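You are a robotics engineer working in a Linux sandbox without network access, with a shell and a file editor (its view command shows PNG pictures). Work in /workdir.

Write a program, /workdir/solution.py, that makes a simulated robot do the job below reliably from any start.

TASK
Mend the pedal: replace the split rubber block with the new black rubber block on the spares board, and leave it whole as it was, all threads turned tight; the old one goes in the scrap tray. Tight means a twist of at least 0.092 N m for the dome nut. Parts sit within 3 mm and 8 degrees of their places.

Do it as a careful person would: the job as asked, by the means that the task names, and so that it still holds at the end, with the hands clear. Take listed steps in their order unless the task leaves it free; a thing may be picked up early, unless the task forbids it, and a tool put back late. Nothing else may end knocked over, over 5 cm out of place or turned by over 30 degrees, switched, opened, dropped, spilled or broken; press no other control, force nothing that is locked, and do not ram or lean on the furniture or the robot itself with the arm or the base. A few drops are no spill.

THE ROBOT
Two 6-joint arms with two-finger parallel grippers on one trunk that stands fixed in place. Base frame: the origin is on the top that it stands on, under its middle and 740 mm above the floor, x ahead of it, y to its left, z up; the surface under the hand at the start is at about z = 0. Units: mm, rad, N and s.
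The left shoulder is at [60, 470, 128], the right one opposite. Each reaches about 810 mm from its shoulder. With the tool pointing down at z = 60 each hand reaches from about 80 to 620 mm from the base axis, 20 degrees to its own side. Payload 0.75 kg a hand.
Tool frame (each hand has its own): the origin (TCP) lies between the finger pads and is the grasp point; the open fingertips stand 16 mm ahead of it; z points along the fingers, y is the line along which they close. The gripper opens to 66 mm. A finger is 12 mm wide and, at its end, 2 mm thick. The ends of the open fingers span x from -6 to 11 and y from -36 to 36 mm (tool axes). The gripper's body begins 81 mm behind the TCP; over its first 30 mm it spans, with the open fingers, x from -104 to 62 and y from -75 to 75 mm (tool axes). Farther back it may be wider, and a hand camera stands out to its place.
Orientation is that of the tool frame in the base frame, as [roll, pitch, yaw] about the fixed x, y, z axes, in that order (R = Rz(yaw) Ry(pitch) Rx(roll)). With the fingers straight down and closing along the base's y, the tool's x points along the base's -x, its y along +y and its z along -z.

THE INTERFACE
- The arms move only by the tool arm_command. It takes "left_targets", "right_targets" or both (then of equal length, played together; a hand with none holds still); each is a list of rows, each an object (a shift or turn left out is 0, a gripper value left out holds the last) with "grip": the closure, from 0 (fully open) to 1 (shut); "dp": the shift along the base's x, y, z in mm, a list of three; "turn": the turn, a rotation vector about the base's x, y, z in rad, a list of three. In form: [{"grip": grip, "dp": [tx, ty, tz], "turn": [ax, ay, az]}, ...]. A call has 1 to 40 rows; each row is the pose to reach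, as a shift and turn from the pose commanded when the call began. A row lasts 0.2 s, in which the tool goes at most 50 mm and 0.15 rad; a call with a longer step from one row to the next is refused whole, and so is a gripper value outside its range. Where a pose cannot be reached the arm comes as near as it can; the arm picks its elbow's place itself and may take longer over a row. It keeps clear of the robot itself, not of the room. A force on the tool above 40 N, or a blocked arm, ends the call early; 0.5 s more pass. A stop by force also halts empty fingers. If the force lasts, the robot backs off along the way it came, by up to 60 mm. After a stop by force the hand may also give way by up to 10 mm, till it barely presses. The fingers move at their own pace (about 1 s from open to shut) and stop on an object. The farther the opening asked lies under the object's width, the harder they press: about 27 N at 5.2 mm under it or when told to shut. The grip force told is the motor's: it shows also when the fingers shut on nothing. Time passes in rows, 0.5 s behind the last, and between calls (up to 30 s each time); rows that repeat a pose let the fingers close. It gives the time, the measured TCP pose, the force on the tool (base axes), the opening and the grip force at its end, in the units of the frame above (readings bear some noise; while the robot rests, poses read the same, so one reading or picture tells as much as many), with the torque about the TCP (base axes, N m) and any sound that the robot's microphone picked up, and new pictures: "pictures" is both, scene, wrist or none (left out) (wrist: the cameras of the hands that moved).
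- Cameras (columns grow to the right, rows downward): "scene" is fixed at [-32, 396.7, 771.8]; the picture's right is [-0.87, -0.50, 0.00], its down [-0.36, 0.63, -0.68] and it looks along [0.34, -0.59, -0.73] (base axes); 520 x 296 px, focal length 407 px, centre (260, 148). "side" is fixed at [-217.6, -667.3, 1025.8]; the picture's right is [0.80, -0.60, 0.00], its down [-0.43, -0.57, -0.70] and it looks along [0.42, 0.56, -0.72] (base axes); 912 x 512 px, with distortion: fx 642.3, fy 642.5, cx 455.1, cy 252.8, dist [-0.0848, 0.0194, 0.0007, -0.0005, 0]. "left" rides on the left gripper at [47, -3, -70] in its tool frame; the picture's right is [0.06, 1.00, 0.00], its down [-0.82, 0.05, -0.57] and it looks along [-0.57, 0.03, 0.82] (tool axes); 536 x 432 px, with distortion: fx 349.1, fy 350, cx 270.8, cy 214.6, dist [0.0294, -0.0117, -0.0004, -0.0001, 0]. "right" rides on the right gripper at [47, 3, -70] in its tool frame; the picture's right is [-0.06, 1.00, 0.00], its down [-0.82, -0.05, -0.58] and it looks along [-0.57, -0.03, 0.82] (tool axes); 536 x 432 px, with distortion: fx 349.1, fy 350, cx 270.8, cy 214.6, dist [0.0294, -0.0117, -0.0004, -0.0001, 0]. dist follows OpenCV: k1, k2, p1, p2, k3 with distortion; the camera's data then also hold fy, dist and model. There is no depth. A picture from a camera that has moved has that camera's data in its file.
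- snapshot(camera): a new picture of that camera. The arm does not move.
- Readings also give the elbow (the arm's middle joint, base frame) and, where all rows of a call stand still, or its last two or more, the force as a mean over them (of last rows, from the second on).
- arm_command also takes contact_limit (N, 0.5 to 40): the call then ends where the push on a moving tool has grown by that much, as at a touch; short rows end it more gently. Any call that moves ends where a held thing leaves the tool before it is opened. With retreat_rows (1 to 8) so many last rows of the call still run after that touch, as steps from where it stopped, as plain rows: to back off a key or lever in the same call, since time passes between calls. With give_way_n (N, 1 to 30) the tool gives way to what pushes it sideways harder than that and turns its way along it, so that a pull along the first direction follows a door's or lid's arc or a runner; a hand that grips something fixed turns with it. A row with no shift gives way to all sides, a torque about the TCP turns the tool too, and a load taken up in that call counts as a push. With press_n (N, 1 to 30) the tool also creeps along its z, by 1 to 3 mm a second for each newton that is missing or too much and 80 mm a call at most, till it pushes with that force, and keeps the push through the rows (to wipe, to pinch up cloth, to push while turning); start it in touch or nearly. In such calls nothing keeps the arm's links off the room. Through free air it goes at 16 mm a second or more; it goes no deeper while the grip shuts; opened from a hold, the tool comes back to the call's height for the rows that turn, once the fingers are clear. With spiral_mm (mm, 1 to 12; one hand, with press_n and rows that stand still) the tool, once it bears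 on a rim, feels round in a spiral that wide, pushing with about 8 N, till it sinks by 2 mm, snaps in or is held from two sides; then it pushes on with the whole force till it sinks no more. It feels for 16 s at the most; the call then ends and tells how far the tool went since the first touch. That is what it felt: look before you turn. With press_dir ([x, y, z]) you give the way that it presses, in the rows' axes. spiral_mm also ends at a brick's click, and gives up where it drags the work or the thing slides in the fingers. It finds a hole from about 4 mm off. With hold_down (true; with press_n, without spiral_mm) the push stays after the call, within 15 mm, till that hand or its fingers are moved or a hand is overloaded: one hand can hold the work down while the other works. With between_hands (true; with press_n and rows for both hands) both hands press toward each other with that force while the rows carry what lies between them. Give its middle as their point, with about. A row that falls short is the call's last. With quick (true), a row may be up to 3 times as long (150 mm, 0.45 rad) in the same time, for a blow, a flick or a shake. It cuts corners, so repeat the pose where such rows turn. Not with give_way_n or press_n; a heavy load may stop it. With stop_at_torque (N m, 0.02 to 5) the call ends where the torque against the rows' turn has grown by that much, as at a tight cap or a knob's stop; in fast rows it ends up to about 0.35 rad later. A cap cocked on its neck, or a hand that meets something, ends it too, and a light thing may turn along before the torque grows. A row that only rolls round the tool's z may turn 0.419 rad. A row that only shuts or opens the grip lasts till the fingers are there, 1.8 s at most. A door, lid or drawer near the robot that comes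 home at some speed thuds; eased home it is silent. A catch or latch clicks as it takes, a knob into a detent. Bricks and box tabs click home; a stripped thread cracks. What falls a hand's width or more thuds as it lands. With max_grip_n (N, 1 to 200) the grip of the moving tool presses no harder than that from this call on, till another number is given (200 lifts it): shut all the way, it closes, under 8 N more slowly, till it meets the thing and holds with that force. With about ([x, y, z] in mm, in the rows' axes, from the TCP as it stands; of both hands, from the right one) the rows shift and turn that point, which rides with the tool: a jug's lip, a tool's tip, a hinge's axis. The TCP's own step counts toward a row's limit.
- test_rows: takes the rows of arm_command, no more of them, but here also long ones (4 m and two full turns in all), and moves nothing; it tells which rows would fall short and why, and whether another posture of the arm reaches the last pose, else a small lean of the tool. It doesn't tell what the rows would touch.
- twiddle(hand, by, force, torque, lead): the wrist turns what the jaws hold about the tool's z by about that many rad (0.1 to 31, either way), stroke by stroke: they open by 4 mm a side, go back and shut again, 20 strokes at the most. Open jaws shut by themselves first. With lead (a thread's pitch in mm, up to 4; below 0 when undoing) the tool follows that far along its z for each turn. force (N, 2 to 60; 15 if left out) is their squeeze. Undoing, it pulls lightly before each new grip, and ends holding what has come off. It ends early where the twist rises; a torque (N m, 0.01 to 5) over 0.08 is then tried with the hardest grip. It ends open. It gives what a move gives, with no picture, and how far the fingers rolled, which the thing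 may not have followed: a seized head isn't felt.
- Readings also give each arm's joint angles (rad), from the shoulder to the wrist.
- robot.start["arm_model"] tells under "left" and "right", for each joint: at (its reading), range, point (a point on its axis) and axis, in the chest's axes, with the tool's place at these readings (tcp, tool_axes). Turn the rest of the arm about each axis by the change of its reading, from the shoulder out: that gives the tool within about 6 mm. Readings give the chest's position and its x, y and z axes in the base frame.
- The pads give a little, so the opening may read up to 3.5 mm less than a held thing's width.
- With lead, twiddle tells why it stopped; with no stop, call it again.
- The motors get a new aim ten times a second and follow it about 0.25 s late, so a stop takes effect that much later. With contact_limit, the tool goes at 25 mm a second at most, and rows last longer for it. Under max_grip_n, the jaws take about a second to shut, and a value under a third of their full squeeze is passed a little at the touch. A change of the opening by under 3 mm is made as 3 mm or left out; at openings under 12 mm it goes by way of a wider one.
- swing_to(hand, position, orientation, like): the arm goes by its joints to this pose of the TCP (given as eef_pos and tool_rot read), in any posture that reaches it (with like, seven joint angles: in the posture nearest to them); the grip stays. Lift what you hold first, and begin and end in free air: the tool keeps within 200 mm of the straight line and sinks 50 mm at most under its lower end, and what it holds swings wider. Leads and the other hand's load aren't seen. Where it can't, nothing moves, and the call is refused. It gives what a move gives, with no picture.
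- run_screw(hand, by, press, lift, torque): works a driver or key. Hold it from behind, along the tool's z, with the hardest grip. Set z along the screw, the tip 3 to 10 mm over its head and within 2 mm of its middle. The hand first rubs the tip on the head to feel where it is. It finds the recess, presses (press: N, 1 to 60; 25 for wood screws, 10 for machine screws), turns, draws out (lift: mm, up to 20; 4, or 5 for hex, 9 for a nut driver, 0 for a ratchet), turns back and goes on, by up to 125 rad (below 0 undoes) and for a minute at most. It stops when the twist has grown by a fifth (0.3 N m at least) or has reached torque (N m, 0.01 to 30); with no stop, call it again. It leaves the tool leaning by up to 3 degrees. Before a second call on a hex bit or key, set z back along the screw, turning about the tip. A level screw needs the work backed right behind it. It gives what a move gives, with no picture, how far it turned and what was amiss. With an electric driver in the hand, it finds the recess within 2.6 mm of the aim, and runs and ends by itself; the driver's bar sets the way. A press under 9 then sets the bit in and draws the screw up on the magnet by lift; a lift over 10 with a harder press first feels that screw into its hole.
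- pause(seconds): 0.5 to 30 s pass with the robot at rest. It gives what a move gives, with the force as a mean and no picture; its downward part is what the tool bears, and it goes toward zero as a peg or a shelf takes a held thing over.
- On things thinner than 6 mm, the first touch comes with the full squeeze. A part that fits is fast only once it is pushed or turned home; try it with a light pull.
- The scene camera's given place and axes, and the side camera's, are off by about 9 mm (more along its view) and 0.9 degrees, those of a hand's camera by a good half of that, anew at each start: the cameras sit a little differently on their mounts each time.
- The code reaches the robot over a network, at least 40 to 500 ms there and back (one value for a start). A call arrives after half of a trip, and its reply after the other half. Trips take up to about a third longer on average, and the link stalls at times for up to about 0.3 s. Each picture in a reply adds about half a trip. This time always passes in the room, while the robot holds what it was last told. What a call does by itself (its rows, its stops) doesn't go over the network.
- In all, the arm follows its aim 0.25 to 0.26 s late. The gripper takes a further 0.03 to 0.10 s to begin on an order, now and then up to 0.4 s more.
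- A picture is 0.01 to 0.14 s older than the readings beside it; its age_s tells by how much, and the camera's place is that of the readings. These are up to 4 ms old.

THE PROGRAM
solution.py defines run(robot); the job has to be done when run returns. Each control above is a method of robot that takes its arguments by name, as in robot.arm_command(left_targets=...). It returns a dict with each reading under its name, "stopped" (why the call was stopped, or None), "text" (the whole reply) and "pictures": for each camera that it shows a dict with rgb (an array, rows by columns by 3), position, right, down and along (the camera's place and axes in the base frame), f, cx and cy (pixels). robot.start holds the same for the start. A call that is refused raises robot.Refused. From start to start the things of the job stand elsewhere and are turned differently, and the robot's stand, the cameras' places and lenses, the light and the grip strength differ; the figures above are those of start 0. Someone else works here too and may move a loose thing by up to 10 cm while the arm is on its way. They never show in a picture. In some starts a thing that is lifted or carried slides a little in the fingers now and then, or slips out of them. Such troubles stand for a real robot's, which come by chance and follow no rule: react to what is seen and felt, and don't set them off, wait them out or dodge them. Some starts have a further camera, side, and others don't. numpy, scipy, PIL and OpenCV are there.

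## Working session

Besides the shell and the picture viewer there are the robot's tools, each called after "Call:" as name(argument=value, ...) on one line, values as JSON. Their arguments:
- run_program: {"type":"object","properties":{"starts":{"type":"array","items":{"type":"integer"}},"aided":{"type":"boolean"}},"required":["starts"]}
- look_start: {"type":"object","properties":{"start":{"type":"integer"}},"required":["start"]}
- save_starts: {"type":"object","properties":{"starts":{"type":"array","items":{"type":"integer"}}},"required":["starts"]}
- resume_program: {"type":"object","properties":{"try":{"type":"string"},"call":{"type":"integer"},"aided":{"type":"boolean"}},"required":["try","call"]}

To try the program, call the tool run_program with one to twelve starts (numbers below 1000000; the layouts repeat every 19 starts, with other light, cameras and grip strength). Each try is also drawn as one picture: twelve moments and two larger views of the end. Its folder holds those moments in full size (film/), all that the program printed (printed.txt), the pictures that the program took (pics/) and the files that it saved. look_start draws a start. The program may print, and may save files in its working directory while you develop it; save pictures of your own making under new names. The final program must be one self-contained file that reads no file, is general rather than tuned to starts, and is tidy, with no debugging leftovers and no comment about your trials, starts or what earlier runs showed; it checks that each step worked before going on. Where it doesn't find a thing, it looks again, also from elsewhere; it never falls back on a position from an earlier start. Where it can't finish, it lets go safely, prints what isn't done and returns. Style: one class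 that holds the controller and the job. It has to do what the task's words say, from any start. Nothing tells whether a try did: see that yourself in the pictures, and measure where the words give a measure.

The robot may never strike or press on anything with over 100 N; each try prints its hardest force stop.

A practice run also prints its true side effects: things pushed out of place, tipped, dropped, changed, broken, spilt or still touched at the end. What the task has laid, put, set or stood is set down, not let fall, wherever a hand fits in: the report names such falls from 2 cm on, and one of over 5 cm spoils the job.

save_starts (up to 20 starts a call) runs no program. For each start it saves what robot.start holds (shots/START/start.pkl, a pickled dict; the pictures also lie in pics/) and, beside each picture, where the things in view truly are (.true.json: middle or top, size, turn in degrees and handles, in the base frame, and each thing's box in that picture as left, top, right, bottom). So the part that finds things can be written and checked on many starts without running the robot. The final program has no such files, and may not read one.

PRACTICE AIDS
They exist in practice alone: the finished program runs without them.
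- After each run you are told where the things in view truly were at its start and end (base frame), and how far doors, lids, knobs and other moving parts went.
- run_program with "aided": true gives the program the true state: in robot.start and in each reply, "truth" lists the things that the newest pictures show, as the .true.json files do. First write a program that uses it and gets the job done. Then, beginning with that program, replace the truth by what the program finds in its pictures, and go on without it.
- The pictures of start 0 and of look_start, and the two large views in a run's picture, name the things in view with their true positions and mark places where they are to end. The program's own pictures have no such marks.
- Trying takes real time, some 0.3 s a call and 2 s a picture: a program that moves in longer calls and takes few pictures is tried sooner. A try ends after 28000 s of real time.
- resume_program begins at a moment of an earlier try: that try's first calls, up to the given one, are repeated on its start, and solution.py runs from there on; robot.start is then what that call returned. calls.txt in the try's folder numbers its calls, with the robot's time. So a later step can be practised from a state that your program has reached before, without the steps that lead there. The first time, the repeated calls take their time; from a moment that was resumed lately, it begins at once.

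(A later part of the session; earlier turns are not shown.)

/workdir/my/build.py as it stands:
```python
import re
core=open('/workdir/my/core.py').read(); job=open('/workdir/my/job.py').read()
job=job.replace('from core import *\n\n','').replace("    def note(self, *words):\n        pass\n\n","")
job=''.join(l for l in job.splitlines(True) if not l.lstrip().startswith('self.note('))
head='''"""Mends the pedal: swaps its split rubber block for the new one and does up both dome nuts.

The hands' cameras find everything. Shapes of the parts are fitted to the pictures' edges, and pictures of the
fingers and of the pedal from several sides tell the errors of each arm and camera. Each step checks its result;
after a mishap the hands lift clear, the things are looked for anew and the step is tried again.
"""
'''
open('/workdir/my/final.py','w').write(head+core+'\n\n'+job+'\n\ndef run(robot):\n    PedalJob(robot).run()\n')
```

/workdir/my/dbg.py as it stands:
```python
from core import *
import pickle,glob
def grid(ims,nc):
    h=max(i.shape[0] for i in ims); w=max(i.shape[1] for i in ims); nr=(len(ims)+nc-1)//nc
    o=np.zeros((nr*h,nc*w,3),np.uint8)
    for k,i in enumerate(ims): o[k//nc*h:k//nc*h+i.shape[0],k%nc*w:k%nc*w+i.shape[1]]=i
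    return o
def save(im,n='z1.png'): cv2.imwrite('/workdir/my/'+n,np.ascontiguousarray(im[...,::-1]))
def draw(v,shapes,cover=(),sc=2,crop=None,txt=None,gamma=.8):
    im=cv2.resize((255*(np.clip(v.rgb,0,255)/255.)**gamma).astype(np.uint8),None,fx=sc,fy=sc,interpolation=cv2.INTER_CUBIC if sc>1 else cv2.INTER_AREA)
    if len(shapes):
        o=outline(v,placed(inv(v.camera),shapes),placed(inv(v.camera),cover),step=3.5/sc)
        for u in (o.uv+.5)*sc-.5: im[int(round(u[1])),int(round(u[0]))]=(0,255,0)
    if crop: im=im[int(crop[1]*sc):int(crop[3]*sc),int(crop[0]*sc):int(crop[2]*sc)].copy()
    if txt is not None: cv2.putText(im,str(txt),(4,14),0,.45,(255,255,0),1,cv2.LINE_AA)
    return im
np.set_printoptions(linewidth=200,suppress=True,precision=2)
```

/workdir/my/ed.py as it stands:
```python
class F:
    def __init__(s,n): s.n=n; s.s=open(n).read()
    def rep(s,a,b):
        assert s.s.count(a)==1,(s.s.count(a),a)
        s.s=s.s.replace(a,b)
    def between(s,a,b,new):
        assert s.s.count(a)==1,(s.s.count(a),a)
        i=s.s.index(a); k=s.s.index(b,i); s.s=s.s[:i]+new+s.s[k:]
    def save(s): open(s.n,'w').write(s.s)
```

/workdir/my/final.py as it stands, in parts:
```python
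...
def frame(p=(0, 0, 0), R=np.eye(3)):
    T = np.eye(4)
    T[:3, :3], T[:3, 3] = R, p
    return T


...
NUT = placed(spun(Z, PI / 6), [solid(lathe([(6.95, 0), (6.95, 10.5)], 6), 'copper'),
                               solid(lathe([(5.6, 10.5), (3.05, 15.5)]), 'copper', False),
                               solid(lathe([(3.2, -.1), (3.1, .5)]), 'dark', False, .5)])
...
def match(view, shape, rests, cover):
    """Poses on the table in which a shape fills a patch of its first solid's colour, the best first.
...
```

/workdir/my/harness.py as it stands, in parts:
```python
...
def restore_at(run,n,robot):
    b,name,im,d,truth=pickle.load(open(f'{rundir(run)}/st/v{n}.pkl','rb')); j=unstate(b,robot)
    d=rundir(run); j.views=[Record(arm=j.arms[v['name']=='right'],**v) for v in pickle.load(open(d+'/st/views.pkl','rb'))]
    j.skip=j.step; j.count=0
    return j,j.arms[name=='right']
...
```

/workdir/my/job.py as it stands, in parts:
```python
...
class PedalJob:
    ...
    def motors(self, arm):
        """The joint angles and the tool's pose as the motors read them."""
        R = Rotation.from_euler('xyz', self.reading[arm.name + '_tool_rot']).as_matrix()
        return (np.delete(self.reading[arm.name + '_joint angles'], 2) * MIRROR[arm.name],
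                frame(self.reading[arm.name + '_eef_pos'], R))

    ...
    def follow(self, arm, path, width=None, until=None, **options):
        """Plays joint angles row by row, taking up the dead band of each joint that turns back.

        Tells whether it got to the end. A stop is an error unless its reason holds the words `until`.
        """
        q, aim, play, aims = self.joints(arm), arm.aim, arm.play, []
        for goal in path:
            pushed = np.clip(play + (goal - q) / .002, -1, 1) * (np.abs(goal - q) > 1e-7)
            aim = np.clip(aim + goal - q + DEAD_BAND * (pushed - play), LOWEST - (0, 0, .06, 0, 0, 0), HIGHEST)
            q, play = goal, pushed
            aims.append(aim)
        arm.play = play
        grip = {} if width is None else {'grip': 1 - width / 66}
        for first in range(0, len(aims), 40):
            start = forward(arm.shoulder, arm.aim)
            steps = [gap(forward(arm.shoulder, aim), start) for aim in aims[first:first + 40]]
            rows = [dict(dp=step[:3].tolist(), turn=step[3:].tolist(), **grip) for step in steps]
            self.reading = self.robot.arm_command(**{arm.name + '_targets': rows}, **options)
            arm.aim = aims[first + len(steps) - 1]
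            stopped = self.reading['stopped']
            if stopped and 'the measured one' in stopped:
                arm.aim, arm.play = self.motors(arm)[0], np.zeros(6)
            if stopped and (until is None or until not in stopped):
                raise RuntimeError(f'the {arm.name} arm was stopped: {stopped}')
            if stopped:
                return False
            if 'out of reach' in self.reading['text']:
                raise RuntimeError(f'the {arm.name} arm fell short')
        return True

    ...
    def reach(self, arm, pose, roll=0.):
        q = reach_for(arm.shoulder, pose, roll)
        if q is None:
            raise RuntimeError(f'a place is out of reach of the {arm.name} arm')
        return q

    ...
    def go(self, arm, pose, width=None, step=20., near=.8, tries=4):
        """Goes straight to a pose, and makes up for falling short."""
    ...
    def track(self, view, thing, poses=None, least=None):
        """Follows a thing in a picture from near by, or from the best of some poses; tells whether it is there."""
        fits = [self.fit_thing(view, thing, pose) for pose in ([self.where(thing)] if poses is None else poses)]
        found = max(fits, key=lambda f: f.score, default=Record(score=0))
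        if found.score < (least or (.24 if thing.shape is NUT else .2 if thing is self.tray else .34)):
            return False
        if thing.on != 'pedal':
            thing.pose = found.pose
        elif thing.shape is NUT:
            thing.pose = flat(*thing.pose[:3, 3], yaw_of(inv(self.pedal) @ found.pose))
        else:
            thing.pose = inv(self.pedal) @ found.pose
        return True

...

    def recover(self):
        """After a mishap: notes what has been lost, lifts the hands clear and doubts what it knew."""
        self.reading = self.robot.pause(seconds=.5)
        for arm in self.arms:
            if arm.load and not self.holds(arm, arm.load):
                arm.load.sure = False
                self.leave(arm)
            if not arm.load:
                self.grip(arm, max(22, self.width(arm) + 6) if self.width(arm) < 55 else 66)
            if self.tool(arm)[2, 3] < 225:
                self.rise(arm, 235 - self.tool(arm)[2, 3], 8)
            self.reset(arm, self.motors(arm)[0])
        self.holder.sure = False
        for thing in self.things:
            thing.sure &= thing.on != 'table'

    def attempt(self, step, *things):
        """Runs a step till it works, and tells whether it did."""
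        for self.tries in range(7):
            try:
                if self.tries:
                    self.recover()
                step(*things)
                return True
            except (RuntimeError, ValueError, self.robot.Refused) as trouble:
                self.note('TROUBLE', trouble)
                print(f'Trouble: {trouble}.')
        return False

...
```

```bash
cd /workdir/runs; awk '/^#269 /,/^#286 /' 054_start4008/log.txt | cut -c1-330; grep -h -o '!! .*' 0[3-5]*_start*/log.txt | sed -E 's/-?[0-9]+(\.[0-9]+)?/N/g; s/left|right/H/g' | sort | uniq -c | sort -rn | cut -c1-420 | head -50
```

```text
#269 arm l r1  t 519.5 p [369.9, 15.3, 199.3] F [4.1, -5.5, -0.1] Tz -0.04 w 22.4 g 33.3 q6 2.464 
    go [-0.49 -0.96 -0.19  0.04  0.02 -0.34] lag [  3. -45.  -4.  -3.   1.  -3.]
#270 snapshot {'camera': 'left'}
    load 0.67 101 [ 0.06  0.01  0.96 -0.02  4.32  0.08]
    hover [ 0.46  1.47 -1.03 -4.36 -0.19  0.25]
#271 arm l r1  t 520.7 p [368.8, 16.1, 203.2] F [-4.2, 4.5, -3.2] Tz 0.01 w 22.4 g 33.2 q6 2.499 
    go [ 0.86 -1.71 -2.37  0.22 -0.02 -0.11] lag [ -4.  -0. -28.  -0.  11.  -5.]
#272 arm l r1  t 521.5 p [369.7, 14.4, 202.3] F [-3.7, 4.6, -2.7] Tz 0.0 w 22.4 g 32.9 q6 2.499 
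    go [ 0.08  0.01 -1.47  0.11  0.02 -0.03] lag [ -3.   2. -28.   2.  12.  -5.]
#273 arm l r1  t 522.3 p [370.3, 13.6, 198.8] F [-2.7, 2.9, -2.0] Tz 0.02 w 22.4 g 32.9 q6 2.503 
    go [-0.51  0.85  2.05 -0.16  0.01 -0.14] lag [ -1.  -4. -12.  -1.   5.   2.]
#274 arm l r1  t 523.0 p [369.1, 14.5, 198.1] F [1.8, -3.2, -0.1] Tz 0.01 w 22.4 g 33.6 q6 2.498 
    go [ 0.66 -0.08  2.95 -0.42 -0.31  0.16] lag [ -0. -42.  -9.  -4.   2.   6.]
#275 snapshot {'camera': 'left'}
    load 0.64 100 [-0.13  0.05  0.22 -0.01  0.07  0.12]
    hover [-0.71  0.15 -3.2   0.35  0.28 -0.28]
#276 arm l r11  t 526.1 p [368.8, 14.7, 192.9] F [1.1, -1.2, 2.4] Tz 0.01 w 22.4 g 32.9 q6 2.48 
    lower [-0.57 -0.1  17.14 -1.3  -0.68 -0.37] [1.1, -1.2, 2.4]
#277 arm l r2 {'press_n': 4, 'spiral_mm': 3, 'press_dir': [0, 0, -1]} t 535.1 p [369.1, 14.4, 147.4] F [0.3, 0.0, 2.3] Tz -0.02 w 22.4 g 32.9 q6 2.447 !! the left tool went since the first touch: [-0.1, 0.0, -43.9]
    felt [ -0.28  -0.   -28.45  -1.19  -0.69  -0.58]
#278 arm l r6  t 536.8 p [369.9, 12.7, 117.6] F [-5.6, 8.3, 10.1] Tz -0.02 w 22.4 g 32.7 q6 2.459 
    lower [-0.15 -0.77 -3.89  0.71  0.39  0.14] [-5.6, 8.3, 10.1]
#279 arm l r2  t 537.8 p [369.7, 12.7, 117.0] F [-0.1, 1.8, 6.2] Tz -0.01 w 22.4 g 33.0 q6 2.442 
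    lower [-0.09 -1.19  2.79 -0.25 -0.16 -0.33] [-0.1, 1.8, 6.2]
#280 arm l r1  t 539.1 p [371.4, 11.3, 115.8] F [-0.6, 1.1, 1.5] Tz -0.02 w 40.2 g 0.0 q6 2.445 
#281 arm l r5  t 540.7 p [368.7, 24.9, 139.7] F [0.7, -1.3, -1.1] Tz -0.01 w 40.2 g 0.1 q6 2.442 
#282 snapshot {'camera': 'left'}
    pedal 0.7 338 [-0.49 -0.38 -0.51 -0.08 -0.05 -0.06]
    fit new block 0.94 85 0.91 [ 0.45 -0.57  0.49  0.33  0.26  0.2 ] 1.0
STEP 8 put_on ['end plate'] after call 282 t 540.7
    grasp end plate left [ 0. -0.  0.] [ 0.   0.  19.2]
#283 arm l r40  t 549.9 p [100.7, 147.1, 161.9] F [0.8, -0.5, 0.9] Tz -0.03 w 40.2 g 0.0 q6 -0.119 
#284 arm l r5  t 551.5 p [102.2, 133.7, 70.3] F [0.4, -1.2, 1.8] Tz -0.02 w 40.2 g 0.1 q6 -0.12 
#285 arm l r2  t 552.5 p [99.3, 157.6, 69.0] F [0.7, -1.9, 0.5] Tz 0.0 w 40.2 g 0.0 q6 -0.155 
    go [-0.3   0.26  0.43  0.63  0.   -0.01] lag [  6. -96. -75.  -0. 140.  -2.]
#286 snapshot {'camera': 'left'}
     98 !! stopped in row N (H hand): the torque grew by the amount asked; the commanded pose is now the measured one
     38 !! the H tool went since the first touch: [N, N, N] / stopped in row N (H hand): it sank and bears again, or is held from two sides; the commanded pose is now the measured one
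     25 !! heard: thud
     24 !! the H tool went since the first touch: [N, N, N]
      9 !! H hand out of reach, approached as far as the arm can: row N (row N: the arm would meet the robot's body; short by N mm and N rad)
      4 !! stopped in row N (H hand): the held thing H the tool; the commanded pose is now the measured one
      2 !! stops so far: N, the hardest at N N / stopped in row N (H hand): the torque grew by the amount asked; the commanded pose is now the measured one
      2 !! stopped in row N (H hand): the force on the tool changed by as much as was asked; the commanded pose now lies on the row's line, as far along as the tool got
      2 !! heard: thud / stopped in row N (H hand): the held thing H the tool; the commanded pose is now the measured one
      1 !! stops so far: N, the hardest at N N / stopped in row N (H hand): the force on the tool passed its limit at N N (the readings are from after the stop); the commanded pose is now the measured one
      1 !! stopped in row N (H hand): the arm was blocked (hand on something outside); the commanded pose is now the measured one
      1 !! H hand out of reach, approached as far as the arm can: row N (row N: joint N at its end (N is at the shoulder); short by N mm and N rad)
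```

```bash
cd /workdir/runs; echo "--- presses without a stop"; grep -B2 -h "press_n" 0[3-5]*_start*/log.txt | grep "^#" | paste - - | grep -v "measured one" | sed -E 's/\{[^}]*\}//; s/Tz [^ ]+ //g; s/g [0-9.]+ q6 [-0-9.]+//g; s/the (left|right) tool went since the first touch//; s/t [0-9.]+ //g' | cut -c1-200; echo "--- 4009"; grep -n -B14 -A3 "TROUBLE" 054_start4009/log.txt | cut -c1-260
```

```text
--- presses without a stop
#334 arm r r8  p [359.0, 7.6, 150.5] F [-5.5, -6.7, 4.7] w 11.0  	#335 arm r r2  p [357.9, 8.8, 146.8] F [3.7, 1.7, 10.3] w 11.0  !! : [0.1, 0.7, -0.4]
#391 arm l r6  p [338.5, 47.5, 148.7] F [3.2, -4.9, 8.5] w 11.1  	#392 arm l r2  p [339.4, 47.9, 148.9] F [-2.9, -0.9, 1.1] w 11.1  !! : [0.8, 0.4, -0.1]
#413 arm l r6  p [338.6, 47.6, 148.7] F [0.0, -0.7, 13.9] w 11.1  	#414 arm l r2  p [338.1, 48.1, 148.9] F [13.2, -14.1, 7.2] w 11.1  !! : [-0.3, 0.9, -0.2]
#288 arm l r6  p [362.4, 61.9, 149.7] F [1.2, -3.2, 2.8] w 28.0  	#289 arm l r2  p [363.0, 62.1, 149.2] F [-7.2, 7.8, 3.4] w 28.0  !! : [0.4, 0.5, -0.4]
#378 arm l r6  p [368.2, 93.1, 152.7] F [0.0, -0.3, 2.9] w 11.2  	#379 arm l r2  p [367.9, 93.4, 150.0] F [6.1, -2.1, 12.4] w 11.2  !! : [-0.3, -0.2, -0.7]
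#740 arm l r7  p [352.2, 31.2, 150.9] F [1.7, -1.3, 1.6] w 11.0  	#741 arm l r2  p [352.6, 30.8, 147.9] F [-0.1, -2.6, 10.9] w 11.0  !! : [0.5, -0.5, -1.6]
#267 arm l r10  p [269.9, -13.3, 190.4] F [2.0, -4.6, 8.0] w 22.6  	#268 arm l r2  p [271.2, -12.7, 113.4] F [1.6, -1.2, 2.1] w 22.6  !! : [0.8, 1.0, -77.0]
#436 arm r r7  p [337.1, -3.5, 153.6] F [5.5, 7.1, 5.7] w 11.2  	#437 arm r r2  p [336.5, -2.6, 149.5] F [-1.6, 1.9, 12.8] w 11.2  !! : [0.2, -0.4, -0.5]
#318 arm l r6  p [363.5, 79.6, 155.2] F [0.4, 2.3, 6.8] w 11.3  	#319 arm l r2  p [364.7, 80.0, 149.9] F [2.0, -0.9, 13.9] w 11.3  !! : [1.2, -0.6, -2.0]
#356 arm l r5  p [320.4, 49.1, 149.5] F [1.1, -2.7, 6.9] w 11.2  	#357 arm l r2  p [319.0, 50.2, 145.6] F [4.9, -11.6, 7.7] w 11.2  !! : [-1.6, 0.9, -3.9]
#424 arm l r7  p [310.2, 52.1, 155.1] F [-0.1, -2.0, 15.7] w 11.0  	#425 arm l r2  p [320.2, 58.0, 150.5] F [0.1, 1.3, 2.6] w 11.0  !! : [9.9, 5.6, -4.8]
#597 arm r r7  p [320.1, -19.0, 153.7] F [2.1, 2.1, 11.3] w 11.1  	#598 arm r r2  p [320.9, -18.6, 153.8] F [0.3, -1.2, 5.9] w 11.1  !! : [0.6, 0.3, -0.1]
#416 arm r r6  p [344.0, -22.5, 150.5] F [1.9, 3.3, 3.5] w 28.1  	#417 arm r r2  p [342.8, -21.6, 137.8] F [-3.0, -5.2, -2.4] w 28.1  !! : [-1.4, 0.9, -0.1]
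#486 arm r r7  p [360.7, 0.6, 144.1] F [1.3, -0.7, 11.9] w 11.2  	#487 arm r r2  p [361.1, -0.1, 143.9] F [-0.4, 5.7, 10.7] w 11.2  !! : [0.2, -0.1, -0.6]
#331 arm l r7  p [162.7, 156.8, 147.8] F [-2.4, 2.8, 16.5] w 11.2  	#332 arm l r2  p [173.1, 162.3, 146.8] F [-1.5, 1.9, -2.0] w 11.2  !! : [10.7, 5.9, -1.0]
#449 arm l r7  p [131.3, 100.5, 146.0] F [-0.6, 1.1, 15.6] w 11.2  	#450 arm l r2  p [131.7, 100.0, 145.7] F [-6.1, 3.3, 14.7] w 11.2  !! : [0.6, -0.1, -0.2]
#311 arm l r7  p [368.2, 46.5, 152.9] F [2.7, -3.2, 0.9] w 28.1  	#312 arm l r2  p [368.6, 46.2, 141.3] F [-5.7, 0.6, 5.8] w 28.1  !! : [0.7, 0.6, 0.1]
#333 arm l r7  p [169.2, 49.5, 153.5] F [-0.1, 2.1, 14.1] w 10.9  	#334 arm l r2  p [166.0, 50.3, 149.0] F [-1.4, -6.1, 2.8] w 11.1  !! : [-3.3, 0.7, -4.5]
#433 arm r r7  p [204.6, -24.5, 148.4] F [0.6, 1.0, 11.4] w 10.9  	#434 arm r r2  p [201.4, -15.5, 147.9] F [-5.7, -3.6, 2.7] w 10.9  !! : [-3.4, 8.8, -0.4]
#293 arm l r6  p [341.9, 16.7, 148.7] F [2.6, -5.5, 0.8] w 28.2  	#294 arm l r2  p [341.4, 15.3, 135.6] F [-1.7, 3.0, 14.5] w 28.2  !! : [-0.1, -0.9, -1.8]
#374 arm l r7  p [134.1, 120.6, 144.7] F [-0.3, 2.2, 19.8] w 11.0  	#375 arm l r2  p [134.3, 120.7, 144.5] F [-1.2, 1.9, 7.5] w 11.0  !! : [0.3, 0.3, -0.1]
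#276 arm l r11  p [368.8, 14.7, 192.9] F [1.1, -1.2, 2.4] w 22.4  	#277 arm l r2  p [369.1, 14.4, 147.4] F [0.3, 0.0, 2.3] w 22.4  !! : [-0.1, 0.0, -43.9]
#278 arm l r13  p [337.9, -16.6, 184.9] F [0.2, -0.1, 4.8] w 22.5  	#279 arm l r2  p [338.4, -16.6, 133.3] F [2.0, -1.9, 1.7] w 22.5  !! : [0.1, -0.4, -50.5]
#450 arm r r6  p [205.3, -24.1, 150.9] F [1.1, -1.2, 8.6] w 11.1  	#451 arm r r2  p [206.2, -25.5, 147.0] F [1.3, 19.6, 7.0] w 11.1  !! : [0.2, -1.0, -0.2]
--- 4009
345-    pedal 0.57 387 [ 1.09 -0.27  0.19 -0.03 -0.06  0.2 ]
346-#190 arm l r2  t 421.8 p [329.9, 16.2, 162.3] F [4.8, -6.9, 1.8] Tz -0.04 w 41.1 g 0.0 q6 -0.318 
347-    go [-0.01 -0.31  1.33 -0.19 -0.03  0.08] lag [ -5. -51.   5.   4.  -6.  -6.]
348-#191 snapshot {'camera': 'left'}
349-    pedal 0.53 419 [-0.51  0.39 -0.01  0.08  0.07 -0.13]
350-#192 arm l r3  t 423.8 p [328.8, 14.8, 139.3] F [3.7, -5.7, 1.1] Tz -0.01 w 41.1 g 0.0 q6 -0.316 
351-    go [ 0.38  1.56 -0.69 -0.04  0.24  0.05] lag [ -2. -51.  11.  -2. -10.  -2.]
352-#193 arm l r1  t 424.6 p [328.8, 16.3, 138.5] F [4.3, -7.2, 0.6] Tz 0.01 w 41.1 g 0.1 q6 -0.318 
353-    go [ 0.38  0.05  0.11 -0.03  0.18  0.06] lag [  4. -50.   9.  -7.  -9.   4.]
354-#194 snapshot {'camera': 'left'}
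355-    pedal 0.58 478 [-0.12 -0.37  0.33 -0.06 -0.38  0.03]
356-#195 arm l r1  t 426.4 p [328.6, 16.2, 137.8] F [1.6, -2.7, 2.5] Tz -0.04 w 27.9 g 29.6 q6 -0.318 
357-#196 arm l r5  t 428.1 p [328.0, 17.6, 164.8] F [-3.5, 6.3, -3.4] Tz 0.0 w 27.9 g 29.7 q6 -0.318 
358-#197 arm l r23  t 431.7 p [233.7, -29.2, 190.1] F [-0.5, 2.9, -0.4] Tz -0.04 w 0.0 g 17.2 q6 -0.895 !! stopped in row 12 (left hand): the held thing left the tool; the commanded pose is now the measured one
359:    TROUBLE the left arm was stopped: stopped in row 12 (left hand): the held thing left the tool; the commanded pose is now the measured one
360-#198 pause {'seconds': 0.5}
361-#199 arm l r1  t 434.1 p [232.8, -29.7, 190.3] F [0.5, -2.0, 0.3] Tz 0.01 w 21.9 g 0.1 q6 -0.895 
362-#200 arm l r6  t 436.0 p [233.7, -31.1, 225.9] F [0.5, -4.9, 0.5] Tz 0.0 w 21.9 g 0.0 q6 -0.895 
--
659-    fit second dome nut 0.01 69 0.0 [ 2.76 -1.31  0.02 -0.   -0.   -0.21] -0.0
660-    fit second dome nut 0.01 71 0.0 [ 2.77  0.96 -0.01 -0.    0.    0.65] -0.0
661-    fit second dome nut 0.01 72 0.0 [-0.95  0.55  0.   -0.    0.    0.27] -0.0
662-    fit second dome nut 0.01 71 0.0 [-1.2   0.76 -0.01  0.   -0.    0.4 ] 0.0
663-    fit second dome nut 0.01 71 0.0 [-0.7   0.57 -0.01 -0.    0.    1.51] 0.0
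664-    fit second dome nut 0.01 70 0.0 [ 1.64  1.88 -0.02 -0.    0.   -0.07] -0.0
665-#339 arm l r27  t 711.2 p [301.2, 392.1, 294.8] F [0.6, 0.0, -0.4] Tz -0.03 w 66.0 g 0.0 q6 -0.042 
666-#340 arm l r6  t 713.1 p [280.8, 318.3, 308.4] F [-0.7, 0.7, -0.2] Tz -0.01 w 21.6 g 0.0 q6 -0.044 
667-#341 snapshot {'camera': 'left'}
668-#342 arm l r8  t 715.7 p [232.5, 224.5, 307.4] F [-1.3, 1.6, -1.8] Tz -0.02 w 66.0 g 0.1 q6 -0.035 
669-#343 snapshot {'camera': 'left'}
670-#344 arm l r9  t 718.5 p [106.9, 188.5, 307.9] F [0.3, -2.5, 1.8] Tz -0.01 w 66.0 g 0.0 q6 -0.051 
671-#345 snapshot {'camera': 'left'}
672-#346 arm l r11  t 721.4 p [217.4, 80.8, 311.0] F [-2.8, 5.3, -4.8] Tz -0.01 w 66.0 g 0.0 q6 -0.038 !! left hand out of reach, approached as far as the arm can: row 9 (row 9: joint 5 at its end (1 is at the shoulder); short by 21.0 mm and 0.035 rad)
673:    TROUBLE the left arm fell short
674-#347 pause {'seconds': 0.5}
675-#348 arm l r1  t 723.4 p [217.6, 80.6, 311.2] F [-2.0, 5.4, -4.1] Tz -0.03 w 66.0 g 0.1 q6 -0.038 
676-#349 swi l r0  t 724.3 p [218.2, 80.2, 309.4] F [-0.2, -0.4, 1.8] Tz 0.0 w 66.0 g 0.0 q6 -0.038 
```

```bash
cd /workdir/runs; python - <<'E'
import glob,re,numpy as np
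S={}
for f in sorted(glob.glob('0[3-5]*_start*/log.txt')):
    L=open(f).read().split('\n')
    for a,b in zip(L,L[1:]):
        if a.startswith('    pedal ') and b.startswith('    fit '):
            m=re.match(r'    fit (.*?) (\d\.\d+) (\d+) (\S+)',b)
            if m: S.setdefault(m[1].replace('first ','').replace('second ',''),[]).append((float(m[2]),f,b))
for k,v in S.items():
    v.sort(); print(k,len(v),np.percentile([x[0] for x in v],[0,2,5,10,25,50,90]).round(2))
    for x in v[:7]: print('    ',x)
E
```

```text
new block 53 [0.65 0.73 0.75 0.77 0.81 0.85 0.92]
     (0.65, '051_start4010/log.txt', '    fit new block 0.65 87 0.61 [-0.67 -0.01  0.02  0.69  0.42 -0.28] 1.0')
     (0.73, '039_start209/log.txt', '    fit new block 0.73 78 0.66 [ 0.48 -0.17  0.18  1.17  0.48 -1.08] 1.0')
     (0.74, '054_start4009/log.txt', '    fit new block 0.74 78 0.67 [ 0.59 -1.33 -0.69  0.53  0.31 -0.01] 1.0')
     (0.76, '039_start205/log.txt', '    fit new block 0.76 100 0.94 [-0.57  0.18 -0.63  0.16  0.03  1.51] 1.0')
     (0.76, '047_start304/log.txt', '    fit new block 0.76 78 0.6 [-0.25 -0.47  0.26  0.79  0.48 -0.01] 1.0')
     (0.77, '034_start109/log.txt', '    fit new block 0.77 79 0.91 [ 0.63  0.26 -2.22  1.06 -0.13  0.14] 1.0')
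     (0.77, '047_start300/log.txt', '    fit new block 0.77 89 0.93 [ 0.46 -0.05 -0.69 -0.11  0.06 -0.19] 1.0')
end plate 49 [0.37 0.53 0.55 0.57 0.6  0.63 0.68]
     (0.37, '054_start4008/log.txt', '    fit end plate 0.37 241 0.75 [-0.34 -0.71  3.43 -0.05 -0.48  1.6 ] 1.0')
     (0.54, '032_start26/log.txt', '    fit end plate 0.54 208 1.0 [ 0.5   0.52  0.22  0.25 -0.11 -0.65] 1.0')
     (0.55, '039_start204/log.txt', '    fit end plate 0.55 214 1.0 [ 0.44 -0.93  0.53  0.42 -0.04 -0.16] 1.0')
     (0.55, '047_start305/log.txt', '    fit end plate 0.55 217 1.0 [ 0.54  0.88 -2.75  1.58 -0.31  0.49] 1.0')
     (0.56, '054_start4009/log.txt', '    fit end plate 0.56 215 0.99 [-1.37  1.12 -2.2   0.26  1.4   0.52] 1.0')
     (0.57, '032_start24/log.txt', '    fit end plate 0.57 204 1.0 [-0.41  0.68 -1.23  0.23 -0.17 -0.13] 1.0')
     (0.58, '040_start212/log.txt', '    fit end plate 0.58 201 1.0 [-1.09 -0.92 -0.65 -0.29  1.19  0.07] 1.0')
dome nut 92 [0.04 0.1  0.12 0.42 0.48 0.52 0.59]
     (0.04, '032_start24/log.txt', '    fit first dome nut 0.04 65 0.0 [-1.55 -0.11  0.34  0.02 -0.37 -0.6 ] 1.0')
     (0.08, '032_start24/log.txt', '    fit first dome nut 0.08 66 0.0 [ 0.28 -0.04 -0.58  0.02  0.    1.93] 1.0')
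     (0.1, '032_start24/log.txt', '    fit first dome nut 0.1 57 0.0 [ 0.36  0.54  0.62 -0.02  0.04 -5.5 ] 1.0')
     (0.1, '032_start24/log.txt', '    fit first dome nut 0.1 68 0.0 [ 0.44  0.54  0.77 -0.05  0.08 -5.57] 1.0')
     (0.1, '040_start210/log.txt', '    fit first dome nut 0.1 55 0.0 [-0.29  0.13 -0.53 -0.05 -0.12  1.24] 1.0')
     (0.14, '032_start24/log.txt', '    fit first dome nut 0.14 54 0.0 [-0.89 -0.52  0.43  0.12 -0.14  4.57] 1.0')
     (0.39, '040_start206/log.txt', '    fit second dome nut 0.39 51 0.54 [-0.44 -0.06  0.64  0.02 -0.11 -1.58] 1.0')
split block 1 [0.64 0.64 0.64 0.64 0.64 0.64 0.64]
     (0.64, '040_start206/log.txt', '    fit split block 0.64 69 0.67 [ -0.4   -0.06   0.09   0.41  -0.04 -18.7 ] 1.0')
```

```bash
cd /workdir/runs; python - <<'E'
import glob,re,numpy as np
out=[]
for f in sorted(glob.glob('0[3-5]*_start*/log.txt')):
    L=open(f).read().split('\n'); seq=[]
    for i,l in enumerate(L):
        if l.startswith('    go ['):
            v=np.array(l.split('[')[1].split(']')[0].split(),float)
            nxt=L[i+2] if i+2<len(L) else ''
            seq.append(np.linalg.norm(v[:3]))
            if not nxt.startswith('    go ['):
                out.append((round(seq[-1],1),len(seq),f,L[i-1][:70])); seq=[]
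out.sort(reverse=True); print(len(out))
for o in out[:25]: print(o)
E
sed -n 240,256p ../my/job.py
```

```text
3633
(np.float64(26.5), 6, '054_start4008/log.txt', '#302 arm l r4  t 574.4 p [362.3, 52.5, 153.6] F [1.8, -2.2, 6.0] Tz 0.')
(np.float64(23.4), 6, '054_start4008/log.txt', '#316 arm l r3  t 587.5 p [365.1, 52.2, 133.9] F [6.5, -1.8, 4.5] Tz 0.')
(np.float64(12.5), 6, '054_start4008/log.txt', '#309 arm l r2  t 580.6 p [366.4, 46.8, 148.2] F [-3.8, 0.7, 20.7] Tz -')
(np.float64(10.3), 6, '054_start4008/log.txt', '#323 arm l r2  t 594.4 p [365.6, 48.9, 133.1] F [3.7, 1.0, 18.3] Tz 0.')
(np.float64(7.4), 3, '031_start2/log.txt', '#163 arm r r1  t 366.1 p [354.7, 9.0, 136.4] F [4.5, 7.4, 4.9] Tz 0.0 ')
(np.float64(7.2), 2, '031_start2/log.txt', '#126 arm r r2  t 304.4 p [357.5, 8.4, 184.1] F [-3.7, -5.6, -2.8] Tz 0')
(np.float64(7.0), 3, '031_start36/log.txt', '#114 arm r r1  t 251.4 p [355.3, -23.0, 153.9] F [-0.4, 0.1, 0.8] Tz 0')
(np.float64(6.3), 2, '031_start12/log.txt', '#63 arm r r1  t 151.7 p [336.1, -0.9, 188.9] F [4.1, 7.8, 2.5] Tz 0.01')
(np.float64(6.0), 4, '031_start36/log.txt', '#399 arm r r1  t 723.4 p [356.4, -26.5, 164.2] F [-3.2, -6.4, -1.9] Tz')
(np.float64(5.9), 5, '047_start303/log.txt', '#553 arm r r1  t 1116.6 p [362.7, -1.4, 150.5] F [-5.0, -7.6, -3.4] Tz')
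(np.float64(5.8), 5, '040_start211/log.txt', '#151 arm r r1  t 341.8 p [356.8, 8.4, 146.6] F [-0.2, -0.4, -0.7] Tz -')
(np.float64(5.7), 4, '031_start12/log.txt', '#446 arm r r1  t 760.7 p [337.3, -1.8, 156.5] F [-3.4, -5.4, -2.0] Tz ')
(np.float64(5.6), 4, '031_start12/log.txt', '#262 arm r r1  t 484.6 p [334.7, -5.2, 205.6] F [-3.0, -5.2, -3.3] Tz ')
(np.float64(5.5), 3, '031_start2/log.txt', '#177 arm r r1  t 391.9 p [356.2, 7.9, 151.0] F [-1.1, -2.0, -1.8] Tz 0')
(np.float64(5.5), 2, '031_start19/log.txt', '#177 arm l r1  t 389.0 p [329.1, 15.4, 183.0] F [-0.9, 1.5, -2.7] Tz 0')
(np.float64(5.5), 2, '031_start17/log.txt', '#351 arm l r1  t 625.2 p [338.3, 40.2, 206.1] F [-4.1, 6.4, -2.8] Tz 0')
(np.float64(5.4), 3, '031_start17/log.txt', '#531 arm r r1  t 907.1 p [353.1, -25.7, 151.3] F [-3.9, -5.0, -1.8] Tz')
(np.float64(5.4), 2, '031_start19/log.txt', '#441 arm r r1  t 785.1 p [339.1, -18.3, 203.3] F [-3.8, -7.2, -3.9] Tz')
(np.float64(5.2), 2, '031_start2/log.txt', '#65 arm r r1  t 180.9 p [330.2, -54.2, 185.2] F [2.1, 4.4, 1.5] Tz -0.')
(np.float64(5.1), 4, '031_start27/log.txt', '#343 arm l r1  t 658.2 p [339.3, 11.7, 162.1] F [-1.4, 1.4, -3.2] Tz 0')
(np.float64(5.0), 4, '031_start19/log.txt', '#288 arm l r1  t 548.9 p [330.3, 13.4, 161.5] F [0.8, -2.2, 0.1] Tz -0')
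(np.float64(5.0), 2, '031_start8/log.txt', '#193 arm l r1  t 445.4 p [337.8, 12.7, 183.7] F [1.6, -3.0, 0.1] Tz -0')
(np.float64(4.9), 2, '031_start8/log.txt', '#217 arm r r1  t 486.8 p [343.9, -32.4, 153.4] F [-0.4, -1.8, -2.6] Tz')
(np.float64(4.6), 6, '047_start303/log.txt', '#306 arm l r1  t 656.7 p [366.6, 44.6, 154.5] F [4.8, -6.2, 0.8] Tz 0.')
(np.float64(4.6), 6, '039_start208/log.txt', '#404 arm r r1  t 801.4 p [362.3, -4.2, 162.6] F [-0.9, -3.3, -1.7] Tz ')
            raise RuntimeError(f'the {arm.name} hand has no free way')
        self.follow(arm, path, width)

    def go(self, arm, pose, width=None, step=20., near=.8, tries=4):
        """Goes straight to a pose, and makes up for falling short."""
        for tried in range(1, tries + 3):
            path = self.line(arm, self.joints(arm), pose, step)
            self.follow(arm, path, width)
            off = gap(forward(arm.shoulder, path[-1]), self.tool(arm))
            self.note('go', off * (1, 1, 1, 57, 57, 57), 'lag', ((arm.aim - self.motors(arm)[0]) * 1e3).round())
            if norm(off[:3]) < near and norm(off[3:]) < near / 60 or tried >= tries and norm(off[:3]) < 3.5:
                break

    def roll(self, q, to, step=.4):
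        """Rows that only turn the last joint."""
        return list(np.linspace(q, np.r_[q[:5], to], int(abs(to - q[5]) / step) + 2))
```

```bash
cd /workdir/my; cat > /tmp/e.py <<'E'
from ed import F
f=F('job.py')
f.rep('''                arm.aim, arm.play = self.motors(arm)[0], np.zeros(6)
''','''                arm.aim, arm.play = self.motors(arm)[0], np.zeros(6)
            elif stopped or 'press_n' in options:  # the commanded pose has gone as far as the tool
                arm.aim = self.reach(arm, frame(self.motors(arm)[1][:3, 3], start[:3, :3]), arm.aim[5])
''')
f.rep('''or tried >= tries and norm(off[:3]) < 3.5:
                break
''','''or tried >= tries and norm(off[:3]) < 3.5:
                break
        if norm(off[:3]) > 10:
            raise RuntimeError(f'the {arm.name} hand does not get to its goal')
''')
f.rep('''        if found.score < (least or (.24 if thing.shape is NUT else .2 if thing is self.tray else .34)):
''','''        usual = .24 if thing.shape is NUT else .2 if thing is self.tray else .45 if thing.on == 'pedal' else .34
        if found.score < (least or usual):
''')
f.rep('''    def recover(self):
        """After a mishap: notes what has been lost, lifts the hands clear and doubts what it knew."""
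''','''    def recover(self, *subjects):
        """After a mishap with these things: notes what is lost, lifts the hands clear and doubts what it knew."""
''')
f.rep('''            thing.sure &= thing.on != 'table'
''','''            thing.sure &= thing.on != 'table'
        for thing in subjects if self.doubt else ():
            thing.sure = thing.on == 'arm'
''')
f.rep('''                    self.recover()
''','''                    self.recover(*things)
''')
f.save()
E
PYTHONPATH=. python /tmp/e.py && python build.py && awk 'length>120' final.py; diff final.py old/final_049.py | grep -c '^[<>]'; grep STEP ../runs/054_start4008/log.txt; cat > ../solution.py <<'E'
import sys; sys.path.insert(0,'/workdir/my')
from harness import *
def run(robot):
    j,arm=restore_at('054_start4008',275,robot)
    j.stop=9
    go(j)
E
```

```text
26
STEP 0 get_ready [] after call 0 t 0.0
STEP 1 find ['scrap tray'] after call 56 t 132.2
STEP 2 find ['new block'] after call 58 t 139.6
STEP 3 take_off ['first dome nut'] after call 61 t 152.8
STEP 4 take_off ['second dome nut'] after call 131 t 275.6
STEP 5 take_off ['end plate'] after call 190 t 400.1
STEP 6 scrap ['split block'] after call 214 t 430.9
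STEP 7 put_on ['new block'] after call 243 t 474.5
STEP 8 put_on ['end plate'] after call 282 t 540.7
STEP 9 clear_off [] after call 404 t 717.3
```

Call:
resume_program(try="054_start4008", call=275)

```text
start 4008: the program ran to its end; ended at 581 s after 47 calls; force stops 0; side effects: none; picture: runs/055_start4008/film.png
truly, at the start (base frame, mm): pedal holder middle [360.0, 34.0, 67.0], turned -87.0 degrees; black rubber block middle [358.0, 68.0, 88.0], turned -87.0 degrees; black rubber block middle [315.0, 190.0, 45.0], turned -128.0 degrees; pedal end plate middle [360.0, 34.0, 126.0], turned -87.0 degrees; dome nut middle [358.0, 68.0, 132.0], turned -87.0 degrees; dome nut middle [362.0, 0.0, 132.0], turned -87.0 degrees; split rubber block middle [362.0, 0.0, 88.0], turned -87.0 degrees; scrap tray top [245.0, -137.0, 4.0], turned -92.0 degrees; scrap tray middle [245.0, -137.0, 15.0], turned -92.0 degrees; spares board middle [268.0, 223.0, 16.0], turned -84.0 degrees; pedal leaflet middle [542.0, 20.0, 133.0], turned -89.0 degrees; folded orange t-shirt middle [360.0, 457.0, 31.0], turned -89.0 degrees; folded orange t-shirt middle [368.0, 462.0, 10.0], turned -91.0 degrees; folded blue shorts middle [361.0, -460.0, 24.0], turned -89.0 degrees
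truly, at the end (base frame, mm): pedal holder middle [360.0, 34.0, 67.0], turned -87.0 degrees; black rubber block middle [358.0, 68.0, 88.0], turned -87.0 degrees; black rubber block middle [362.0, -1.0, 88.0], turned 3.0 degrees; pedal end plate middle [360.0, 33.0, 127.0], turned -86.0 degrees; dome nut middle [249.0, 5.0, 8.0], turned -151.0 degrees; dome nut middle [190.0, 44.0, 8.0], turned -44.0 degrees; split rubber block middle [244.0, -136.0, 37.0], turned 44.0 degrees; scrap tray top [245.0, -137.0, 4.0], turned -92.0 degrees; pedal leaflet middle [542.0, 20.0, 133.0], turned -89.0 degrees; scrap tray middle [245.0, -137.0, 15.0], turned -92.0 degrees; spares board middle [268.0, 223.0, 16.0], turned -84.0 degrees; folded blue shorts middle [361.0, -460.0, 24.0], turned -89.0 degrees; folded blue shorts middle [367.0, -454.0, 8.0], turned -91.0 degrees; orange t-shirt middle [634.0, -355.0, 35.0], its own corners (two of the hem, then the upper outer ends) [[553.0, -350.0, 2.0], [629.0, -332.0, 1.0], [650.0, -453.0, 1.0], [573.0, -282.0, 3.0]], the middle of its top edge [726.0, -407.0, 2.0], 17% lying open; folded orange t-shirt middle [360.0, 457.0, 31.0], turned -89.0 degrees
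```

```bash
cd /workdir; grep -v "^    fit\|snapshot" runs/055_start4008/log.txt | cut -c1-200 | head -70; cat > solution.py <<'E'
import sys; sys.path.insert(0,'/workdir/my')
from harness import *
def run(robot):
    j,arm=restore_at('054_start4008',335,robot)
    j.stop=9; j.holder.sure=False
    go(j)
E
```

```text
STEP 7 put_on ['new block'] after call 275 t 523.1
#276 arm l r4  t 524.7 p [369.0, 35.4, 218.9] F [3.2, -3.8, 2.4] Tz 0.03 w 22.4 g 32.4 q6 2.47 
    go [-1.08  2.48 -1.12  0.35  0.13  0.23] lag [  4. -52.   9.  -4.  -6.   4.]
    pedal 0.77 122 [-0.14 -0.87  0.45  0.17  0.05  0.02]
#278 arm l r3  t 526.1 p [369.5, 17.0, 221.3] F [-3.4, 5.9, -2.5] Tz -0.01 w 22.4 g 33.0 q6 2.515 
    go [ 0.15 -3.24 -3.15  0.28  0.05 -0.09] lag [ -5.   2. -29.   2.  11.  -6.]
#279 arm l r1  t 526.9 p [369.8, 13.1, 218.2] F [-4.1, 6.2, -3.1] Tz 0.02 w 22.4 g 32.7 q6 2.524 
    go [ 0.15  0.76  0.14 -0.3  -0.16 -0.22] lag [ -4.  -9. -12.   2.   2.  -1.]
    load 0.65 100 [-0.08  0.08  0.23 -0.01  0.02  0.2 ]
    hover [-0.23 -0.75 16.61  0.28  0.12  0.03]
#281 arm l r3  t 528.4 p [369.8, 12.4, 197.8] F [4.3, -5.8, 2.6] Tz -0.05 w 22.4 g 33.2 q6 2.499 
    go [ 0.12  1.21  3.69 -0.11  0.28  0.43] lag [  2. -44.  -7.  -4.   4.  -1.]
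#282 arm l r1  t 529.1 p [369.4, 13.7, 202.0] F [0.0, -0.6, -2.1] Tz 0.0 w 22.4 g 33.4 q6 2.515 
    go [ 0.39 -0.06 -0.47 -0.03 -0.25 -0.37] lag [  5. -44. -16.  -7.   7.  -0.]
    load 0.69 100 [-0.06  0.02  0.02 -0.02  0.06  0.12]
    hover [-0.4   0.12  0.43 -0.04  0.23  0.26]
#284 arm l r13  t 532.5 p [370.2, 13.8, 182.0] F [2.2, -4.3, 4.8] Tz -0.03 w 22.4 g 32.7 q6 2.491 
    lower [ 0.43  0.29  5.44 -0.44  0.12 -0.04] [2.2, -4.3, 4.8]
#285 arm l r13  t 535.7 p [369.5, 12.9, 120.5] F [1.0, -0.6, 1.4] Tz 0.02 w 22.4 g 33.2 q6 2.454 
    lower [-0.11 -0.07 -1.13  0.05 -0.33 -0.34] [1.0, -0.6, 1.4]
#286 arm l r3  t 536.9 p [368.8, 12.8, 117.2] F [-0.5, 2.2, 12.9] Tz -0.04 w 22.4 g 32.9 q6 2.452 
    lower [-0.88 -0.21  2.56 -0.13 -0.22 -0.13] [-0.5, 2.2, 12.9]
#287 arm l r1  t 537.7 p [368.8, 13.3, 115.5] F [-0.5, 0.1, -0.5] Tz -0.02 w 40.2 g 0.0 q6 2.459 
#288 arm l r5  t 539.2 p [369.0, 24.1, 144.0] F [0.3, -0.7, -1.4] Tz -0.02 w 40.2 g 0.1 q6 2.459 
    pedal 0.71 328 [-0.16  0.79 -1.12 -0.29 -0.08 -0.1 ]
STEP 8 put_on ['end plate'] after call 289 t 539.2
    grasp end plate left [ 0. -0.  0.] [ 0.   0.  19.2]
#290 arm l r40  t 548.5 p [98.1, 157.5, 161.3] F [-1.1, -0.3, -0.1] Tz -0.01 w 40.2 g 0.1 q6 -0.15 
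#291 arm l r5  t 550.0 p [98.5, 155.8, 74.7] F [-0.9, -0.2, 0.9] Tz -0.01 w 40.2 g 0.0 q6 -0.152 
#292 arm l r1  t 550.8 p [99.4, 157.2, 68.6] F [-0.2, -1.1, 1.3] Tz -0.02 w 40.2 g 0.0 q6 -0.15 
    go [-0.37  0.67  1.01 -0.05  0.07 -0.03] lag [ 5. -3.  1. -3. -1. -1.]
#294 arm l r2  t 552.1 p [99.9, 157.5, 44.0] F [-0.4, -0.3, 0.6] Tz -0.01 w 40.2 g 0.0 q6 -0.152 
    go [ 0.13 -1.02 -0.23 -0.31 -0.06 -0.21] lag [ 5. -3.  2. -5. -8.  6.]
#296 arm l r4  t 553.7 p [100.6, 155.8, 19.3] F [0.5, -0.2, 0.8] Tz -0.01 w 40.2 g 0.1 q6 -0.15 
    go [-0.01  0.34 -0.52  0.09 -0.05  0.21] lag [ 3. -2.  4.  1. -9. -8.]
#298 arm l r1  t 555.2 p [100.3, 155.7, 18.9] F [0.7, -0.3, -0.6] Tz 0.02 w 28.0 g 33.2 q6 -0.147 
#299 arm l r5  t 556.8 p [100.5, 156.0, 43.5] F [-0.8, -1.1, -3.0] Tz -0.03 w 28.0 g 33.1 q6 -0.143 
#300 arm l r26  t 562.8 p [367.8, 45.2, 173.9] F [-3.7, 4.5, -3.5] Tz -0.04 w 28.0 g 32.9 q6 -0.618 
#301 arm l r1  t 563.6 p [368.4, 45.9, 173.4] F [0.2, -0.8, -1.6] Tz 0.02 w 28.0 g 32.6 q6 -0.62 
    go [-0.2   0.24  3.86 -0.47 -0.19  0.01] lag [  5. -52.  -2.  -1.  -3.   6.]
#302 arm l r1  t 564.4 p [368.6, 46.7, 175.6] F [4.7, -7.0, 1.2] Tz 0.0 w 28.0 g 32.5 q6 -0.62 
    go [-0.45 -0.55  1.57 -0.18 -0.08 -0.03] lag [  6. -55.   8.  -7. -10.   6.]
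    load 0.73 221 [1.25 0.03 2.09 0.06 2.16 0.38]
    pedal 0.83 70 [-0.51 -0.78  0.38  0.35  0.04  0.09]
    hover [ 0.97  2.12 12.93  1.99  0.18 -0.45]
#304 arm l r2  t 565.6 p [366.9, 44.1, 163.1] F [4.6, -5.9, 1.5] Tz 0.0 w 28.0 g 33.0 q6 -0.613 
    go [ 0.42  0.43 -0.83  0.25 -0.16 -0.09] lag [  4. -53.  10.  -2. -12.   0.]
#305 arm l r1  t 566.4 p [368.4, 45.3, 162.3] F [3.2, -4.1, 1.6] Tz -0.02 w 28.0 g 33.1 q6 -0.614 
    go [-1.14 -0.78 -0.09  0.01  0.18 -0.09] lag [  1. -41.   4.   4.  -6.   4.]
#306 arm l r1  t 567.2 p [367.6, 44.4, 164.2] F [-2.0, 3.4, -1.8] Tz 0.01 w 28.0 g 32.9 q6 -0.614 
    go [-0.22  0.11 -2.03  0.01  0.13  0.13] lag [  0. -22.  -3.  -4.  -5.   2.]
#307 arm l r1  t 568.0 p [366.4, 44.5, 161.3] F [2.6, -2.9, 0.9] Tz -0.03 w 28.0 g 33.3 q6 -0.614 
    go [ 0.98 -0.02  0.97  0.01 -0.15  0.16] lag [  2. -32.   3.  -4.  -9.  -2.]
    load 0.73 221 [-0.    0.02  0.14  0.03 -0.18  0.05]
    pedal 0.83 74 [-0.02 -0.07  0.14  0.03  0.   -0.1 ]
    hover [-0.93  0.14 -1.25 -0.23  0.17 -0.11]
#309 arm l r1  t 569.0 p [368.1, 45.0, 163.3] F [-3.8, 4.5, -3.6] Tz -0.01 w 28.0 g 32.6 q6 -0.614 
    go [-0.79 -0.61 -0.87  0.05  0.34  0.08] lag [  0. -12. -15.  -0.   3.  -4.]
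#310 arm l r1  t 569.8 p [366.2, 43.7, 164.4] F [-3.9, 4.8, -2.3] Tz -0.03 w 28.0 g 33.1 q6 -0.614 
    go [ 1.19  0.68 -1.78  0.23 -0.29  0.06] lag [ -0. -12.  -9.  -1.  -2.  -6.]
#311 arm l r1  t 570.7 p [367.1, 44.0, 162.5] F [1.3, -1.5, 1.3] Tz -0.01 w 28.0 g 33.0 q6 -0.611 
    go [ 0.29  0.38  0.08  0.18  0.05 -0.09] lag [ -0. -14.   3.   7.  -8.  -3.]
    load 0.71 220 [-0.3   0.    0.06  0.06  0.28  0.01]
    pedal 0.82 74 [ 0.11 -0.    0.15  0.   -0.   -0.05]
    hover [-0.36 -0.73 -0.27  0.1   0.03  0.13]
#313 arm l r1  t 571.7 p [368.0, 44.7, 159.8] F [2.5, -3.7, -0.6] Tz 0.02 w 28.0 g 33.4 q6 -0.613 
    go [-0.66  0.06  2.9  -0.32  0.03 -0.17] lag [  4. -46.   0.   1.  -5.   6.]
#314 arm l r1  t 572.5 p [367.5, 44.6, 160.2] F [2.5, -2.9, -0.9] Tz 0.01 w 28.0 g 32.9 q6 -0.62 
    go [-0.15  0.13  2.59 -0.25 -0.24  0.28] lag [  3. -52.   1.  -2.  -3.   2.]
#315 arm l r1  t 573.2 p [367.7, 45.1, 162.0] F [2.7, -2.3, -0.6] Tz -0.01 w 28.0 g 33.2 q6 -0.613 
```

Call:
resume_program(try="054_start4008", call=335)

```text
start 4008: the program ran to its end; ended at 1145 s after 259 calls; force stops 0; side effects: none; picture: runs/056_start4008/film.png
truly, at the start (base frame, mm): pedal holder middle [360.0, 34.0, 67.0], turned -87.0 degrees; black rubber block middle [358.0, 68.0, 88.0], turned -87.0 degrees; black rubber block middle [315.0, 190.0, 45.0], turned -128.0 degrees; pedal end plate middle [360.0, 34.0, 126.0], turned -87.0 degrees; dome nut middle [358.0, 68.0, 132.0], turned -87.0 degrees; dome nut middle [362.0, 0.0, 132.0], turned -87.0 degrees; split rubber block middle [362.0, 0.0, 88.0], turned -87.0 degrees; scrap tray top [245.0, -137.0, 4.0], turned -92.0 degrees; scrap tray middle [245.0, -137.0, 15.0], turned -92.0 degrees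; spares board middle [268.0, 223.0, 16.0], turned -84.0 degrees; pedal leaflet middle [542.0, 20.0, 133.0], turned -89.0 degrees; folded orange t-shirt middle [360.0, 457.0, 31.0], turned -89.0 degrees; folded orange t-shirt middle [368.0, 462.0, 10.0], turned -91.0 degrees; folded blue shorts middle [361.0, -460.0, 24.0], turned -89.0 degrees
truly, at the end (base frame, mm): pedal holder middle [360.0, 34.0, 67.0], turned -87.0 degrees; black rubber block middle [358.0, 67.0, 88.0], turned -87.0 degrees; black rubber block middle [362.0, -1.0, 88.0], turned 3.0 degrees; pedal end plate middle [333.0, 40.0, 41.0], turned -87.0 degrees; dome nut middle [249.0, 5.0, 8.0], turned -151.0 degrees; dome nut middle [190.0, 44.0, 8.0], turned -44.0 degrees; split rubber block middle [244.0, -136.0, 37.0], turned 44.0 degrees; scrap tray top [245.0, -137.0, 4.0], turned -92.0 degrees; folded blue shorts middle [361.0, -460.0, 24.0], turned -89.0 degrees; folded blue shorts middle [367.0, -454.0, 8.0], turned -91.0 degrees; scrap tray middle [245.0, -137.0, 15.0], turned -92.0 degrees; folded orange t-shirt middle [360.0, 457.0, 31.0], turned -89.0 degrees; spares board middle [268.0, 223.0, 16.0], turned -84.0 degrees; orange t-shirt middle [634.0, -355.0, 35.0], its own corners (two of the hem, then the upper outer ends) [[553.0, -350.0, 2.0], [629.0, -332.0, 1.0], [650.0, -453.0, 1.0], [573.0, -282.0, 3.0]], the middle of its top edge [726.0, -407.0, 2.0], 17% lying open; pedal leaflet middle [542.0, 20.0, 133.0], turned -89.0 degrees; blue shorts middle [622.0, 416.0, 34.0], its own corners (two of the hem, then the upper outer ends) [[573.0, 425.0, 1.0], [580.0, 306.0, 1.0], [688.0, 294.0, 4.0], [714.0, 443.0, 3.0]], the middle of its top edge [642.0, 338.0, 1.0], 18% lying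 open
Trouble: the end plate is not to be seen.
Trouble: the end plate is not to be seen.
Trouble: the end plate is not to be seen.
Trouble: the end plate is not to be seen.
Trouble: the end plate is not to be seen.
Trouble: the end plate is not to be seen.
Trouble: the end plate is not to be seen.
```

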